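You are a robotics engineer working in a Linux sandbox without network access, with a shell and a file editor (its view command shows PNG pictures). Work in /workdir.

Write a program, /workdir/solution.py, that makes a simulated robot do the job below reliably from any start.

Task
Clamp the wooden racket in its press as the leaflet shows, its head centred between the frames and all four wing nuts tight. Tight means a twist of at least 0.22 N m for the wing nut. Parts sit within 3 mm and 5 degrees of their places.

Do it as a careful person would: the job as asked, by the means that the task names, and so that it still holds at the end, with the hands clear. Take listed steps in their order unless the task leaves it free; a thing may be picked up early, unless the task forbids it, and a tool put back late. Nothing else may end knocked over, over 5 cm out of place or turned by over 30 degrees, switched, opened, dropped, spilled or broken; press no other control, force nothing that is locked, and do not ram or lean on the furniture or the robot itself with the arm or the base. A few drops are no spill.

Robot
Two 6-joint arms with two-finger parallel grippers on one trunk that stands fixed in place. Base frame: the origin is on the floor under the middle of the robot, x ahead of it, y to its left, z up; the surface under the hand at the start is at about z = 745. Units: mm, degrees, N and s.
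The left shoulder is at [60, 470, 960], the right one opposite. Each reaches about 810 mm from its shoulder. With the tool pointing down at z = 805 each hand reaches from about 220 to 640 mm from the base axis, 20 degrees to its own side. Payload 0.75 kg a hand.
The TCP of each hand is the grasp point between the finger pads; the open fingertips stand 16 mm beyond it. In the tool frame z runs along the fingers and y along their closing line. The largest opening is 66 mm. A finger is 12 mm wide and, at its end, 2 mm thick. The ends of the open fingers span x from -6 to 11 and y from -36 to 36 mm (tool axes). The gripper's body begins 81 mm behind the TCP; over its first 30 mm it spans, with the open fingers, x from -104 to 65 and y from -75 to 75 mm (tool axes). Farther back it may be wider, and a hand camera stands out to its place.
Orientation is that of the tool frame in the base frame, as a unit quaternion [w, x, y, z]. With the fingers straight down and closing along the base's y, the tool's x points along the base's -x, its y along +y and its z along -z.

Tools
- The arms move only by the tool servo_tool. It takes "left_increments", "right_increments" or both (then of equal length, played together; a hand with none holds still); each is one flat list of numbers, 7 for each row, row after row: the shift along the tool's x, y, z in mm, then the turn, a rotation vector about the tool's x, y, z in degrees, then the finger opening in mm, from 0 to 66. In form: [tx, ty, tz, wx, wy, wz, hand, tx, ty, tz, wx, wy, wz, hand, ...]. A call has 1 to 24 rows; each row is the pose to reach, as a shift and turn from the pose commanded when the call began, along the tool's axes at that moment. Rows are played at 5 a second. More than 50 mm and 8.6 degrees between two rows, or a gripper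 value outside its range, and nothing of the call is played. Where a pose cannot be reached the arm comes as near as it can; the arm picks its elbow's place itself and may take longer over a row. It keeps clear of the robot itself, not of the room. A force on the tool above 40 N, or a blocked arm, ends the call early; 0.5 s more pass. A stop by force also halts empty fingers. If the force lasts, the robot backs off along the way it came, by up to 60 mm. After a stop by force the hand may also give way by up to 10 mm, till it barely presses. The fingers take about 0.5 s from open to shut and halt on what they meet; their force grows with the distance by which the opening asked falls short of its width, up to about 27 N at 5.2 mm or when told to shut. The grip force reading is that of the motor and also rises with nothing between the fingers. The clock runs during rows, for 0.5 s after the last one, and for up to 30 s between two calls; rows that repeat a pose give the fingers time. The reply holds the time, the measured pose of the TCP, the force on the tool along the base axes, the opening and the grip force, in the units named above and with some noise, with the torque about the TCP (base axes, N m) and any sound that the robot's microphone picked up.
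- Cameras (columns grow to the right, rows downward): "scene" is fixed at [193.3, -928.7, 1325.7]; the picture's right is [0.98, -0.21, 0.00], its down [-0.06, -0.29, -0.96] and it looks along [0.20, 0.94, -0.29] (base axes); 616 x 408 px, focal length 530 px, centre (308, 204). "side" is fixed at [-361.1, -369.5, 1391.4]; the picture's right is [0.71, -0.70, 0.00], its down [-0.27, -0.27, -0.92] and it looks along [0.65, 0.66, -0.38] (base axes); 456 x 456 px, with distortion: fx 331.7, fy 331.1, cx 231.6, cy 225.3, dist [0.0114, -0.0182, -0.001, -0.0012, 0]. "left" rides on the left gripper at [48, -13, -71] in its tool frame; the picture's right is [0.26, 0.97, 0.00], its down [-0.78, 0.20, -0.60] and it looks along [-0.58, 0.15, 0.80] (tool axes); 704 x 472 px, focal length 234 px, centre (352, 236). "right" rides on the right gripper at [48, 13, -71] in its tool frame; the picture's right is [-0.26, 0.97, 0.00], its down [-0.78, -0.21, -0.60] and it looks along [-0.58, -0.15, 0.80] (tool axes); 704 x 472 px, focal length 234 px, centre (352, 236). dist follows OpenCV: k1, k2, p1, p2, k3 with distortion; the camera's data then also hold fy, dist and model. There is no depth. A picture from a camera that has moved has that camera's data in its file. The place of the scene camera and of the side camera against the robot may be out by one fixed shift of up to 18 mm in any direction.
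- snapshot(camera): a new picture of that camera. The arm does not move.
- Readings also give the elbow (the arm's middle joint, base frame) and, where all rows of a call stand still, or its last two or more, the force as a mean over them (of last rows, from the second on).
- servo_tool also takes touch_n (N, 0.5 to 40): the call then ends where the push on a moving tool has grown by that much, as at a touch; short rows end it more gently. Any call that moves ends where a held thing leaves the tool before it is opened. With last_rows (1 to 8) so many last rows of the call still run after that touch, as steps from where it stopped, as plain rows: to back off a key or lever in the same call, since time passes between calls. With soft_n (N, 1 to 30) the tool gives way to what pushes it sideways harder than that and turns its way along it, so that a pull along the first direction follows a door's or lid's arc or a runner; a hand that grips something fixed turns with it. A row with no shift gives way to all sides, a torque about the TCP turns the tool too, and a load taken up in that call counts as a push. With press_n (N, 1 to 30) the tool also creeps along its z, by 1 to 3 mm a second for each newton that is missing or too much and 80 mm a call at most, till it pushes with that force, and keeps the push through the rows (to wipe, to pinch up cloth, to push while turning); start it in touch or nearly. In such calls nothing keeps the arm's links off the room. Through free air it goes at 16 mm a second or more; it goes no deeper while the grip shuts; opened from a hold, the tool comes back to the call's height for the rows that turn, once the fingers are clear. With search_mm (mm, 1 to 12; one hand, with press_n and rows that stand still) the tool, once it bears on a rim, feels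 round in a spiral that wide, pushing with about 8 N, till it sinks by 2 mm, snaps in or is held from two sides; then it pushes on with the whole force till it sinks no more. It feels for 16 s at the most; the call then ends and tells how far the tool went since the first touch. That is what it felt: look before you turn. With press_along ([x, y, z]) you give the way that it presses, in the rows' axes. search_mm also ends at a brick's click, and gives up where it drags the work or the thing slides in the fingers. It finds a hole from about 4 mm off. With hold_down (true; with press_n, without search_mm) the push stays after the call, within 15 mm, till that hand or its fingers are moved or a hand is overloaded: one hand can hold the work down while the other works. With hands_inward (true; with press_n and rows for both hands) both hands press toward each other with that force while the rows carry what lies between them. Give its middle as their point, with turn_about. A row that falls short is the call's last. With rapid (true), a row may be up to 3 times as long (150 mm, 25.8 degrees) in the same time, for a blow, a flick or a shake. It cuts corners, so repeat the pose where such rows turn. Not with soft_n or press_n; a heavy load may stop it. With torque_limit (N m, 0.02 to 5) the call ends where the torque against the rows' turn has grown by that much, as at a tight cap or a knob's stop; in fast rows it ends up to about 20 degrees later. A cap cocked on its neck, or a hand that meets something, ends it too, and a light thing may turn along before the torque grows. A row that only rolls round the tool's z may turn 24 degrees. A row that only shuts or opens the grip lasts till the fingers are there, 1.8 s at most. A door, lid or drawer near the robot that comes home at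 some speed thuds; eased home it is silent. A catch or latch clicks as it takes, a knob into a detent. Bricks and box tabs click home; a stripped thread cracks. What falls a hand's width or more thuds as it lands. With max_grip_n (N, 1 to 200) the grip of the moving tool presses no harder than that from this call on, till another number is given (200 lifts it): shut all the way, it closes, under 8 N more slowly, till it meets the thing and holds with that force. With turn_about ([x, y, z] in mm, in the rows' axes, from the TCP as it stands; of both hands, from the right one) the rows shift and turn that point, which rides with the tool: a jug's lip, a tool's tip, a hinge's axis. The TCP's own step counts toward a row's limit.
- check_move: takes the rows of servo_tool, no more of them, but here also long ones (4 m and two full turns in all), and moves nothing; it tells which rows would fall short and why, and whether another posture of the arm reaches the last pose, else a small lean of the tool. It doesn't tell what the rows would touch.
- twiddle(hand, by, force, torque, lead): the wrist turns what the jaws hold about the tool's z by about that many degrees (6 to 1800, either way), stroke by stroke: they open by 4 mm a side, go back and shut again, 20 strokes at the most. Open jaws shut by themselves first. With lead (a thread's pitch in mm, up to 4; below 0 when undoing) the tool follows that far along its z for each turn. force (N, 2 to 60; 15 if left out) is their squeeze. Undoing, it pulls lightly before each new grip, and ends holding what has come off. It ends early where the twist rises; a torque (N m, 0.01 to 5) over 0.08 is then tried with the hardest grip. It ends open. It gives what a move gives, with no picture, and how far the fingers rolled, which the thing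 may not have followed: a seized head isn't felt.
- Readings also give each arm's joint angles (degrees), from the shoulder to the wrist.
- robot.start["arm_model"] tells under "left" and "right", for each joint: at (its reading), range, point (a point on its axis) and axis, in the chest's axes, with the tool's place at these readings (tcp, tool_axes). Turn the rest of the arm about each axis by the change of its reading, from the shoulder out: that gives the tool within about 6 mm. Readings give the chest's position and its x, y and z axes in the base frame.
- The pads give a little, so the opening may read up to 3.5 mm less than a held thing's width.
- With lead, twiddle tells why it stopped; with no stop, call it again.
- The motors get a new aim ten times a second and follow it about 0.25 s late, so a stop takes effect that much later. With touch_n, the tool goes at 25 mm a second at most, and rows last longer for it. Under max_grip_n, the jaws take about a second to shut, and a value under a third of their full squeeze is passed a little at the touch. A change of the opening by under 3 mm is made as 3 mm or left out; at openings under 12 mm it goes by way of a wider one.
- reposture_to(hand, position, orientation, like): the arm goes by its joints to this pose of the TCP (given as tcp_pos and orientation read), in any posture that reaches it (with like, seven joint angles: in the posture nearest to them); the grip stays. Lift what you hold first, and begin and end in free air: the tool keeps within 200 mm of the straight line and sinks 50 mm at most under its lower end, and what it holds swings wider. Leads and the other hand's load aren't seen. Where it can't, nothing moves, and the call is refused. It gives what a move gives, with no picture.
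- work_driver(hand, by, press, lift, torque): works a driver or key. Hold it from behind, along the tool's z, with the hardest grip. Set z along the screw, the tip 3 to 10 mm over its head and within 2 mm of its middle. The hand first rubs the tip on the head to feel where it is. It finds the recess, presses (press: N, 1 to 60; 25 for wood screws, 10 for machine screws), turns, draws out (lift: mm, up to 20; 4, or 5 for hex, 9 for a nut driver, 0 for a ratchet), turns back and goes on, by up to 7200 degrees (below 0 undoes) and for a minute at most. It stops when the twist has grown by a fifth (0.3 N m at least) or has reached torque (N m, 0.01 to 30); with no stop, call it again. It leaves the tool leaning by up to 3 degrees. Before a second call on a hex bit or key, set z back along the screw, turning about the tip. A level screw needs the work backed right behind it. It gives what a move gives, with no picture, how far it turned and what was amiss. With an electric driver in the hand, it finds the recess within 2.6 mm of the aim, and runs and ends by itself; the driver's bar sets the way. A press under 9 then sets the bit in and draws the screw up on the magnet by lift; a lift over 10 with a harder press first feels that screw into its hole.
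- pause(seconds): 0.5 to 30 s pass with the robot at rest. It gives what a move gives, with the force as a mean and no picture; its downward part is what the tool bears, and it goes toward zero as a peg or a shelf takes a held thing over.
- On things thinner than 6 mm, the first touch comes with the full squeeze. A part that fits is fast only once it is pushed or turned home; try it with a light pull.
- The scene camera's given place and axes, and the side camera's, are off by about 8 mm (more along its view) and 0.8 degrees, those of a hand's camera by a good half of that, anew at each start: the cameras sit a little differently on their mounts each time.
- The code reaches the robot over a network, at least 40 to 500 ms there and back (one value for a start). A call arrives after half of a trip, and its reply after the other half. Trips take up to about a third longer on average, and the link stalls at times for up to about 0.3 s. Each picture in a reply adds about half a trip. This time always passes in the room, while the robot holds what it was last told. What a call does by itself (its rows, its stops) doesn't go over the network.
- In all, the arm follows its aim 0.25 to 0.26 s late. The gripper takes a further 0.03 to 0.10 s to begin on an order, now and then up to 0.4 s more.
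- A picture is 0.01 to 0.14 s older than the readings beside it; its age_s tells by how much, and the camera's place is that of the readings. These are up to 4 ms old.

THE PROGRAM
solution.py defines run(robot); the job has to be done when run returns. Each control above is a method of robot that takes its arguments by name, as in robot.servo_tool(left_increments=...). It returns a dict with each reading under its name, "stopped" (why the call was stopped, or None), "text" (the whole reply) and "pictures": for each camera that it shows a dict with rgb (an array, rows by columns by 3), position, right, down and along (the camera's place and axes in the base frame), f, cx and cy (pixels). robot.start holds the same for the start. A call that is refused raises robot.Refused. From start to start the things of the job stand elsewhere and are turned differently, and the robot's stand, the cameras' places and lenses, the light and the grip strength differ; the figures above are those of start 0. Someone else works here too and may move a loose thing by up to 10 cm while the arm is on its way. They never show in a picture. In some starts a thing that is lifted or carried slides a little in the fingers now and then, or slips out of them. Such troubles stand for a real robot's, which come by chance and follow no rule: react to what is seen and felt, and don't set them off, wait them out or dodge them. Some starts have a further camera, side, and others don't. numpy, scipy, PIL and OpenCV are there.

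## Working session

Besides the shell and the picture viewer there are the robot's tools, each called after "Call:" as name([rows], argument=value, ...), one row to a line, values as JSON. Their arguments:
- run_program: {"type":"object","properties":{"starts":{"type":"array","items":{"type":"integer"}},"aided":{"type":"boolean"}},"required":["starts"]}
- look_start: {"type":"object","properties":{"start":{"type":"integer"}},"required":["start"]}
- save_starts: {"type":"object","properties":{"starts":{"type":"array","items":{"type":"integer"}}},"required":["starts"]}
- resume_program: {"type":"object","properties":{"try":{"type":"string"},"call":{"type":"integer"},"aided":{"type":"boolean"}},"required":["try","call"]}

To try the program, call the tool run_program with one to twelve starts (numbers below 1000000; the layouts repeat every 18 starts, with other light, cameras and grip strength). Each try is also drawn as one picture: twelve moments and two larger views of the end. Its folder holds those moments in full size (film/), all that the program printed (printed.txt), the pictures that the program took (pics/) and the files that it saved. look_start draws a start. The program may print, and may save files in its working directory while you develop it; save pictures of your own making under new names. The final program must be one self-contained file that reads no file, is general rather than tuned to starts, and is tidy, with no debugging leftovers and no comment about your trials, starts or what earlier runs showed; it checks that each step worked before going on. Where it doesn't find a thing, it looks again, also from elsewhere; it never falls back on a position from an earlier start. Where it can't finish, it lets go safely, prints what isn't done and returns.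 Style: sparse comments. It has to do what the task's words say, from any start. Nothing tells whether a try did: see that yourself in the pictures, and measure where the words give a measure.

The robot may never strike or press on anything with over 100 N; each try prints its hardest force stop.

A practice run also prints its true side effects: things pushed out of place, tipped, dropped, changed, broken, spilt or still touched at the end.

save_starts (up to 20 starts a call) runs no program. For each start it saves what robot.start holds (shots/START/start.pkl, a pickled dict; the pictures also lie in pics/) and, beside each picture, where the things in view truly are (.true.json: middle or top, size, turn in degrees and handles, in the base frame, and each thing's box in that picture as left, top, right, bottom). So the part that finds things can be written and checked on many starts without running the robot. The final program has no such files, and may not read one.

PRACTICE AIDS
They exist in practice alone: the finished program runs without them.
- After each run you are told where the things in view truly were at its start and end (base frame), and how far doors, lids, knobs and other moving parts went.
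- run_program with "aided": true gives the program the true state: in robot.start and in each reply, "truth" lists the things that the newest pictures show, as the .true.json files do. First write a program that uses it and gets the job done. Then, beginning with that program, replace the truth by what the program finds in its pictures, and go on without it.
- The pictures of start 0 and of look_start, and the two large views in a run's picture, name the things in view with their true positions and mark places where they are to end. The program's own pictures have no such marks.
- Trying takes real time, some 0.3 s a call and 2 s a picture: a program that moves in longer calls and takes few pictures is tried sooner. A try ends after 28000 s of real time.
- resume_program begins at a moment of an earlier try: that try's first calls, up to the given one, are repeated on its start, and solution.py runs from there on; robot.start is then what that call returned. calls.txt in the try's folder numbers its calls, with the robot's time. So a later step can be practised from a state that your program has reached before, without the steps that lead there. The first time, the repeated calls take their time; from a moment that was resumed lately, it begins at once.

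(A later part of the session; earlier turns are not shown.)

View /workdir/v/a.png

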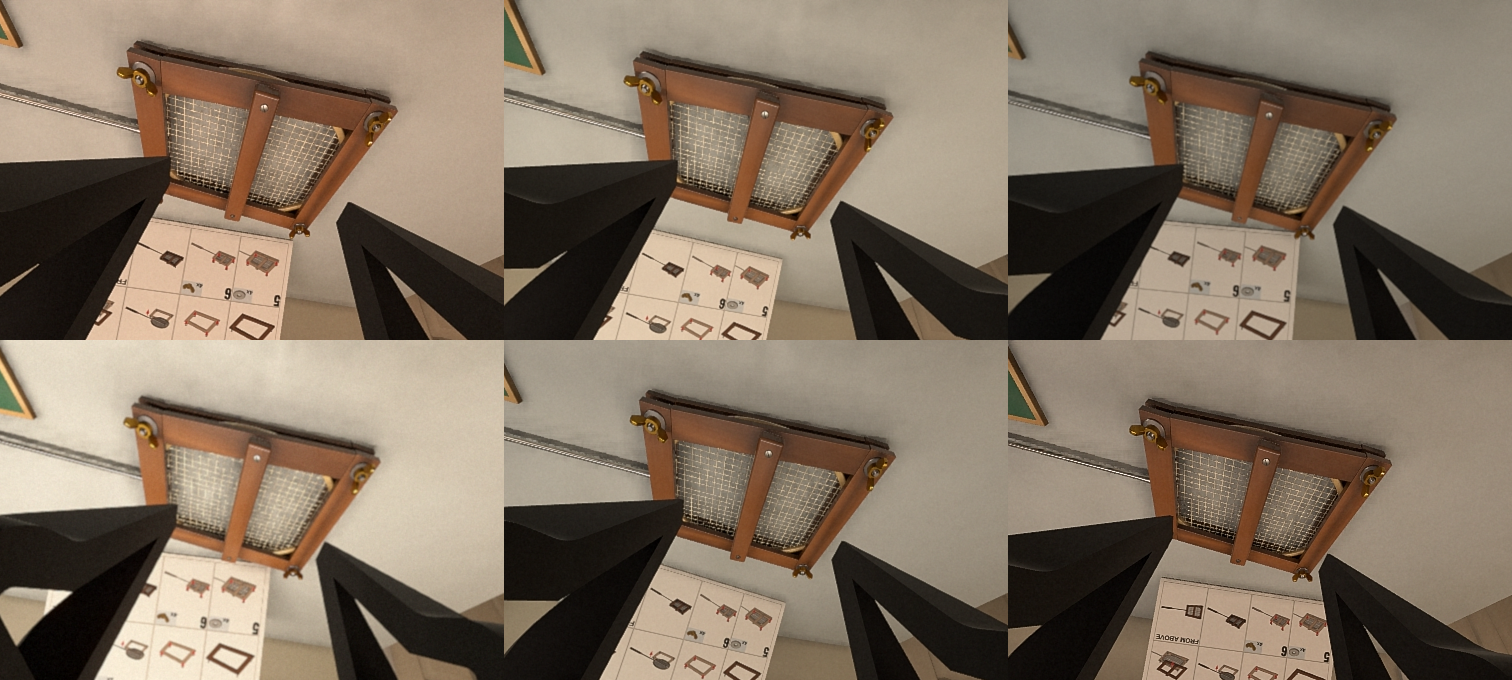

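View /workdir/runs/050_start306/film.png

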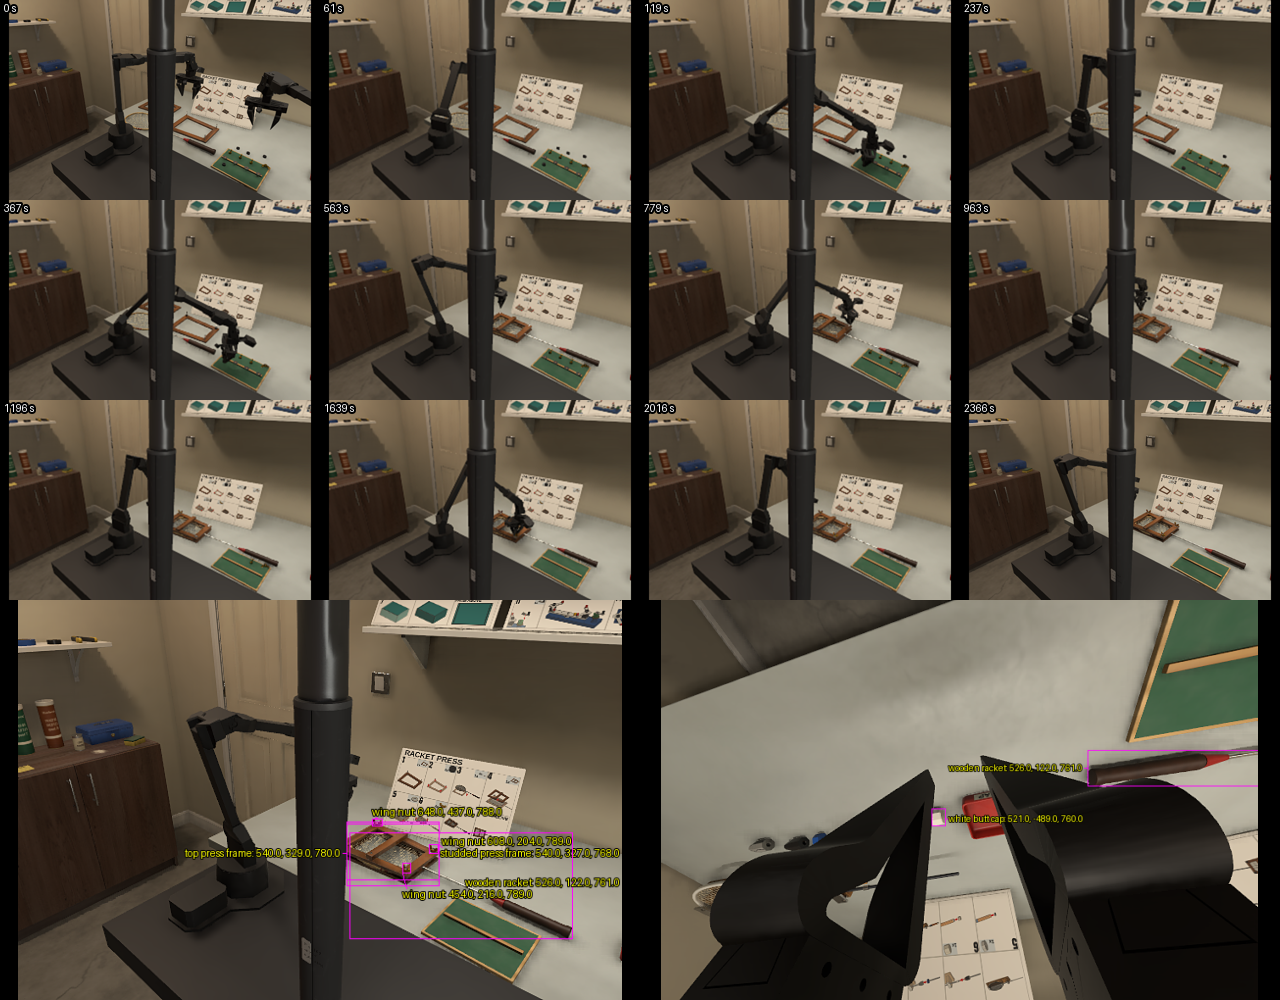

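Call:
run_program(starts=[312,313,314,315,316,317])

```text
start 312: the program ran to its end; ended at 2005 s after 1168 calls; force stops 0; side effects: none; picture: runs/051_start312/film.png
truly, at the start (base frame, mm): studded press frame middle [431.0, 370.0, 768.0], turned -90.0 degrees; wooden racket middle [281.0, 486.0, 756.0], turned -90.0 degrees; top press frame middle [571.0, 723.0, 759.0], turned -76.0 degrees; black spacer middle [420.0, -32.0, 750.0], turned -38.0 degrees; steel washer middle [276.0, 89.0, 763.0], turned 90.0 degrees; black spacer middle [408.0, 91.0, 750.0], turned -43.0 degrees; steel washer middle [276.0, 33.0, 763.0], turned 90.0 degrees; black spacer middle [223.0, -41.0, 759.0], turned 34.0 degrees; steel washer middle [276.0, -23.0, 763.0], turned 90.0 degrees; black spacer middle [421.0, -73.0, 750.0], turned 7.0 degrees; steel washer middle [276.0, -79.0, 763.0], turned 90.0 degrees; wing nut middle [334.0, 89.0, 764.0], turned -180.0 degrees; wing nut middle [334.0, 33.0, 764.0], turned -180.0 degrees; wing nut middle [346.0, -17.0, 761.0], turned -179.0 degrees; wing nut middle [352.0, -76.0, 761.0], turned 95.0 degrees; fittings board middle [276.0, 5.0, 753.0], turned -90.0 degrees
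truly, at the end (base frame, mm): studded press frame middle [429.0, 376.0, 768.0], turned -91.0 degrees; wooden racket middle [424.0, 172.0, 760.0], turned -91.0 degrees; top press frame middle [428.0, 377.0, 780.0], turned -91.0 degrees; black spacer middle [504.0, 257.0, 760.0], turned -9.0 degrees; steel washer middle [529.0, 493.0, 777.0], turned -174.0 degrees; black spacer middle [529.0, 492.0, 760.0], turned 26.0 degrees; steel washer middle [333.0, 497.0, 777.0], turned 171.0 degrees; black spacer middle [334.0, 496.0, 760.0], turned -121.0 degrees; steel washer middle [503.0, 257.0, 777.0], turned 157.0 degrees; black spacer middle [350.0, 260.0, 760.0], turned -16.0 degrees; steel washer middle [350.0, 260.0, 777.0], turned 145.0 degrees; wing nut middle [529.0, 492.0, 788.0], turned 129.0 degrees; wing nut middle [333.0, 496.0, 788.0], turned -171.0 degrees; wing nut middle [504.0, 257.0, 789.0], turned 24.0 degrees; wing nut middle [350.0, 259.0, 789.0], turned -111.0 degrees; white butt cap middle [421.0, -439.0, 760.0], turned -90.0 degrees
The racket is clamped in its press.

start 313: the program ran to its end; ended at 2452 s after 1273 calls; force stops 0; side effects: none; picture: runs/051_start313/film.png
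truly, at the start (base frame, mm): studded press frame middle [510.0, 311.0, 768.0], turned -90.0 degrees; wooden racket middle [360.0, 426.0, 756.0], turned -90.0 degrees; top press frame middle [714.0, 633.0, 759.0], turned -92.0 degrees; black spacer middle [317.0, -4.0, 759.0], turned -20.0 degrees; steel washer middle [374.0, 23.0, 763.0], turned 94.0 degrees; black spacer middle [534.0, -55.0, 750.0], turned -81.0 degrees; steel washer middle [378.0, -33.0, 763.0], turned 94.0 degrees; black spacer middle [345.0, -114.0, 759.0], turned 107.0 degrees; steel washer middle [382.0, -89.0, 763.0], turned 94.0 degrees; black spacer middle [325.0, -54.0, 759.0], turned -146.0 degrees; steel washer middle [386.0, -144.0, 763.0], turned 94.0 degrees; wing nut middle [416.0, 13.0, 761.0], turned 151.0 degrees; wing nut middle [436.0, -28.0, 764.0], turned -176.0 degrees; wing nut middle [440.0, -84.0, 764.0], turned -176.0 degrees; wing nut middle [444.0, -140.0, 764.0], turned -176.0 degrees; fittings board middle [380.0, -61.0, 753.0], turned -86.0 degrees
truly, at the end (base frame, mm): studded press frame middle [505.0, 322.0, 768.0], turned -91.0 degrees; wooden racket middle [503.0, 117.0, 760.0], turned -90.0 degrees; top press frame middle [505.0, 324.0, 780.0], turned -91.0 degrees; black spacer middle [605.0, 439.0, 760.0], turned 36.0 degrees; steel washer middle [604.0, 439.0, 777.0], turned 137.0 degrees; black spacer middle [427.0, 205.0, 760.0], turned -43.0 degrees; steel washer middle [408.0, 442.0, 777.0], turned -170.0 degrees; black spacer middle [580.0, 203.0, 760.0], turned 139.0 degrees; steel washer middle [580.0, 204.0, 777.0], turned 152.0 degrees; black spacer middle [408.0, 441.0, 760.0], turned -94.0 degrees; steel washer middle [427.0, 205.0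, 777.0], turned 120.0 degrees; wing nut middle [581.0, 203.0, 789.0], turned 22.0 degrees; wing nut middle [605.0, 439.0, 788.0], turned -65.0 degrees; wing nut middle [409.0, 441.0, 788.0], turned 11.0 degrees; wing nut middle [427.0, 205.0, 789.0], turned 72.0 degrees; white butt cap middle [521.0, -489.0, 760.0], turned -90.0 degrees
The racket is clamped in its press.

start 314: the program ran to its end; ended at 1951 s after 1108 calls; force stops 0; side effects: none; picture: runs/051_start314/film.png
truly, at the start (base frame, mm): studded press frame middle [470.0, 359.0, 768.0], turned -89.0 degrees; wooden racket middle [317.0, 471.0, 756.0], turned -89.0 degrees; top press frame middle [591.0, 729.0, 759.0], turned -82.0 degrees; black spacer middle [432.0, 58.0, 750.0], turned -114.0 degrees; steel washer middle [326.0, 89.0, 763.0], turned 90.0 degrees; black spacer middle [476.0, 56.0, 750.0], turned 48.0 degrees; steel washer middle [326.0, 33.0, 763.0], turned 90.0 degrees; black spacer middle [400.0, -91.0, 759.0], turned -6.0 degrees; steel washer middle [326.0, -23.0, 763.0], turned 90.0 degrees; black spacer middle [469.0, -19.0, 750.0], turned 102.0 degrees; steel washer middle [326.0, -79.0, 763.0], turned 90.0 degrees; wing nut middle [384.0, 89.0, 764.0], turned -180.0 degrees; wing nut middle [384.0, 33.0, 764.0], turned -180.0 degrees; wing nut middle [384.0, -23.0, 764.0], turned 180.0 degrees; wing nut middle [396.0, -58.0, 761.0], turned 10.0 degrees; fittings board middle [326.0, 5.0, 753.0], turned -90.0 degrees
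truly, at the end (base frame, mm): studded press frame middle [480.0, 356.0, 768.0], turned -95.0 degrees; wooden racket middle [457.0, 153.0, 760.0], turned -96.0 degrees; top press frame middle [479.0, 357.0, 780.0], turned -96.0 degrees; black spacer middle [588.0, 464.0, 760.0], turned -115.0 degrees; steel washer middle [588.0, 465.0, 777.0], turned -169.0 degrees; black spacer middle [394.0, 483.0, 760.0], turned 87.0 degrees; steel washer middle [393.0, 483.0, 777.0], turned 173.0 degrees; black spacer middle [393.0, 245.0, 760.0], turned -17.0 degrees; steel washer middle [545.0, 231.0, 777.0], turned 148.0 degrees; black spacer middle [546.0, 231.0, 760.0], turned 116.0 degrees; steel washer middle [392.0, 247.0, 777.0], turned 120.0 degrees; wing nut middle [588.0, 464.0, 788.0], turned 103.0 degrees; wing nut middle [393.0, 483.0, 788.0], turned 177.0 degrees; wing nut middle [546.0, 231.0, 789.0], turned 11.0 degrees; wing nut middle [392.0, 246.0, 789.0], turned -117.0 degrees; white butt cap middle [471.0, -439.0, 760.0], turned -90.0 degrees
The racket is clamped in its press.

start 315: the program ran to its end; ended at 2467 s after 1335 calls; force stops 0; side effects: none; picture: runs/051_start315/film.png
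truly, at the start (base frame, mm): studded press frame middle [524.0, 266.0, 768.0], turned -89.0 degrees; wooden racket middle [373.0, 380.0, 756.0], turned -89.0 degrees; top press frame middle [638.0, 607.0, 759.0], turned -80.0 degrees; black spacer middle [475.0, -22.0, 755.0], turned 124.0 degrees; steel washer middle [373.0, -21.0, 763.0], turned 95.0 degrees; black spacer middle [318.0, -64.0, 759.0], turned 109.0 degrees; steel washer middle [378.0, -77.0, 763.0], turned 95.0 degrees; black spacer middle [518.0, -38.0, 750.0], turned 86.0 degrees; steel washer middle [383.0, -133.0, 763.0], turned 95.0 degrees; black spacer middle [328.0, -194.0, 759.0], turned 95.0 degrees; steel washer middle [388.0, -189.0, 763.0], turned 95.0 degrees; wing nut middle [431.0, -16.0, 764.0], turned -175.0 degrees; wing nut middle [444.0, -74.0, 761.0], turned 56.0 degrees; wing nut middle [441.0, -128.0, 764.0], turned -175.0 degrees; wing nut middle [465.0, -176.0, 761.0], turned -47.0 degrees; fittings board middle [381.0, -105.0, 753.0], turned -85.0 degrees
truly, at the end (base frame, mm): studded press frame middle [524.0, 267.0, 768.0], turned -91.0 degrees; wooden racket middle [519.0, 62.0, 760.0], turned -91.0 degrees; top press frame middle [522.0, 269.0, 780.0], turned -91.0 degrees; steel washer middle [623.0, 383.0, 777.0], turned -172.0 degrees; steel washer middle [428.0, 387.0, 777.0], turned 144.0 degrees; steel washer middle [598.0, 148.0, 777.0], turned 142.0 degrees; steel washer middle [444.0, 151.0, 777.0], turned 135.0 degrees; wing nut middle [623.0, 384.0, 788.0], turned -65.0 degrees; wing nut middle [599.0, 148.0, 789.0], turned 22.0 degrees; wing nut middle [428.0, 387.0, 788.0], turned 11.0 degrees; wing nut middle [445.0, 150.0, 789.0], turned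 -107.0 degrees; red scrap tray middle [541.0, -425.0, 759.0], turned -90.0 degrees; white butt cap middle [521.0, -539.0, 760.0], turned -90.0 degrees; fittings board middle [380.0, -107.0, 753.0], turned -85.0 degrees
The racket is clamped in its press.

start 316: the program ran to its end; ended at 2553 s after 1387 calls; force stops 0; side effects: none; picture: runs/051_start316/film.png
truly, at the start (base frame, mm): studded press frame middle [531.0, 152.0, 768.0], turned -90.0 degrees; wooden racket middle [382.0, 268.0, 756.0], turned -90.0 degrees; top press frame middle [663.0, 497.0, 759.0], turned -78.0 degrees; black spacer middle [517.0, -195.0, 750.0], turned -41.0 degrees; steel washer middle [376.0, -111.0, 763.0], turned 90.0 degrees; black spacer middle [316.0, -167.0, 759.0], turned 90.0 degrees; steel washer middle [376.0, -167.0, 763.0], turned 90.0 degrees; black spacer middle [496.0, -110.0, 750.0], turned 109.0 degrees; steel washer middle [376.0, -223.0, 763.0], turned 90.0 degrees; black spacer middle [316.0, -279.0, 759.0], turned 90.0 degrees; steel washer middle [376.0, -279.0, 763.0], turned 90.0 degrees; wing nut middle [434.0, -111.0, 764.0], turned 180.0 degrees; wing nut middle [451.0, -185.0, 761.0], turned 116.0 degrees; wing nut middle [434.0, -223.0, 764.0], turned 180.0 degrees; wing nut middle [434.0, -279.0, 764.0], turned 180.0 degrees; fittings board middle [376.0, -195.0, 753.0], turned -90.0 degrees
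truly, at the end (base frame, mm): studded press frame middle [529.0, 151.0, 768.0], turned -91.0 degrees; wooden racket middle [527.0, -53.0, 760.0], turned -90.0 degrees; top press frame middle [529.0, 150.0, 780.0], turned -91.0 degrees; black spacer middle [451.0, 34.0, 760.0], turned 0.0 degrees; steel washer middle [628.0, 268.0, 777.0], turned 164.0 degrees; steel washer middle [432.0, 270.0, 777.0], turned 89.0 degrees; black spacer middle [434.0, 270.0, 760.0], turned -179.0 degrees; steel washer middle [604.0, 32.0, 777.0], turned 111.0 degrees; black spacer middle [605.0, 32.0, 760.0], turned 172.0 degrees; steel washer middle [450.0, 35.0, 777.0], turned 69.0 degrees; wing nut middle [629.0, 267.0, 788.0], turned -63.0 degrees; wing nut middle [450.0, 34.0, 789.0], turned -114.0 degrees; wing nut middle [433.0, 270.0, 788.0], turned 0.0 degrees; wing nut middle [604.0, 32.0, 789.0], turned 16.0 degrees; fittings board middle [375.0, -196.0, 753.0], turned -90.0 degrees; red scrap tray middle [541.0, -525.0, 759.0], turned -90.0 degrees
The racket is clamped in its press.

start 317: the program ran to its end; ended at 1984 s after 1182 calls; force stops 0; side effects: none; picture: runs/051_start317/film.png
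truly, at the start (base frame, mm): studded press frame middle [469.0, 317.0, 768.0], turned -89.0 degrees; wooden racket middle [317.0, 429.0, 756.0], turned -89.0 degrees; top press frame middle [593.0, 636.0, 759.0], turned -89.0 degrees; black spacer middle [275.0, -52.0, 759.0], turned -113.0 degrees; steel washer middle [330.0, 40.0, 763.0], turned 89.0 degrees; black spacer middle [463.0, -130.0, 750.0], turned 59.0 degrees; steel washer middle [329.0, -16.0, 763.0], turned 89.0 degrees; black spacer middle [468.0, -15.0, 750.0], turned 162.0 degrees; steel washer middle [328.0, -72.0, 763.0], turned 89.0 degrees; black spacer middle [287.0, -142.0, 759.0], turned -23.0 degrees; steel washer middle [328.0, -128.0, 763.0], turned 89.0 degrees; wing nut middle [388.0, 39.0, 764.0], turned 179.0 degrees; wing nut middle [387.0, -17.0, 764.0], turned 179.0 degrees; wing nut middle [369.0, -59.0, 761.0], turned 65.0 degrees; wing nut middle [386.0, -129.0, 764.0], turned 179.0 degrees; fittings board middle [329.0, -44.0, 753.0], turned -91.0 degrees
truly, at the end (base frame, mm): studded press frame middle [468.0, 322.0, 768.0], turned -91.0 degrees; wooden racket middle [460.0, 118.0, 760.0], turned -92.0 degrees; top press frame middle [467.0, 323.0, 780.0], turned -92.0 degrees; black spacer middle [569.0, 437.0, 760.0], turned -45.0 degrees; steel washer middle [568.0, 438.0, 777.0], turned 171.0 degrees; black spacer middle [388.0, 206.0, 760.0], turned 93.0 degrees; steel washer middle [372.0, 443.0, 777.0], turned 169.0 degrees; black spacer middle [372.0, 442.0, 760.0], turned 151.0 degrees; steel washer middle [541.0, 203.0, 777.0], turned 146.0 degrees; black spacer middle [541.0, 202.0, 760.0], turned 19.0 degrees; steel washer middle [387.0, 206.0,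 777.0], turned 106.0 degrees; wing nut middle [569.0, 438.0, 788.0], turned 104.0 degrees; wing nut middle [373.0, 443.0, 788.0], turned -17.0 degrees; wing nut middle [388.0, 206.0, 789.0], turned -119.0 degrees; wing nut middle [542.0, 202.0, 789.0], turned 8.0 degrees; red scrap tray middle [491.0, -375.0, 759.0], turned -90.0 degrees
The racket is clamped in its press.
```

```bash
cd /workdir; cmp solution.py solution_050.py; for d in runs/050_start*; do echo $d $(awk '{$1=$2=$3=""; print}' $d/calls.txt | sort | uniq -c | tr -s ' \n' ' '); done; ls runs/050_start300; grep -nE '#' solution.py | head; grep -nE 'open\(|pickle|print\(' solution.py
```

```text
runs/050_start300 1170 servo_tool 224 snapshot
runs/050_start301 1095 servo_tool 211 snapshot
runs/050_start302 1116 servo_tool 212 snapshot
runs/050_start303 1097 servo_tool 209 snapshot
runs/050_start304 1180 servo_tool 240 snapshot
runs/050_start305 1114 servo_tool 205 snapshot
runs/050_start306 1122 servo_tool 208 snapshot
runs/050_start307 1094 servo_tool 219 snapshot
runs/050_start308 1144 servo_tool 217 snapshot
runs/050_start309 1322 servo_tool 227 snapshot
runs/050_start310 1116 servo_tool 208 snapshot
runs/050_start311 964 servo_tool 190 snapshot
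calls.txt
film
film.png
pics
printed.txt
solution.py
1198:# Blocks of the gripper: distance behind the fingertips, span along x, half width.
2280:                print(f"The {arm.side} hand is not parked: {trouble}.")
2290:            print(f"Gave up, as {trouble}. Not done: {', '.join(dict.fromkeys(name for name, *_ in steps[index:]))}.")
2296:        print("The racket is clamped in its press.")
```

```bash
cd /workdir && cmp solution.py solution_050.py && echo same && python3 -m py_compile solution.py && echo compiles && wc -l solution.py && grep -nE "open\(|pickle|truth|dbg|imwrite|\.save\(" solution.py | head; ls -d */ | head -80
```

```text
same
compiles
2297 solution.py
__pycache__/
pics/
runs/
shots/
src/
src_032/
src_036/
src_038/
src_040/
src_041/
src_042/
src_046/
src_047/
src_048/
src_050/
start0/
v/
```

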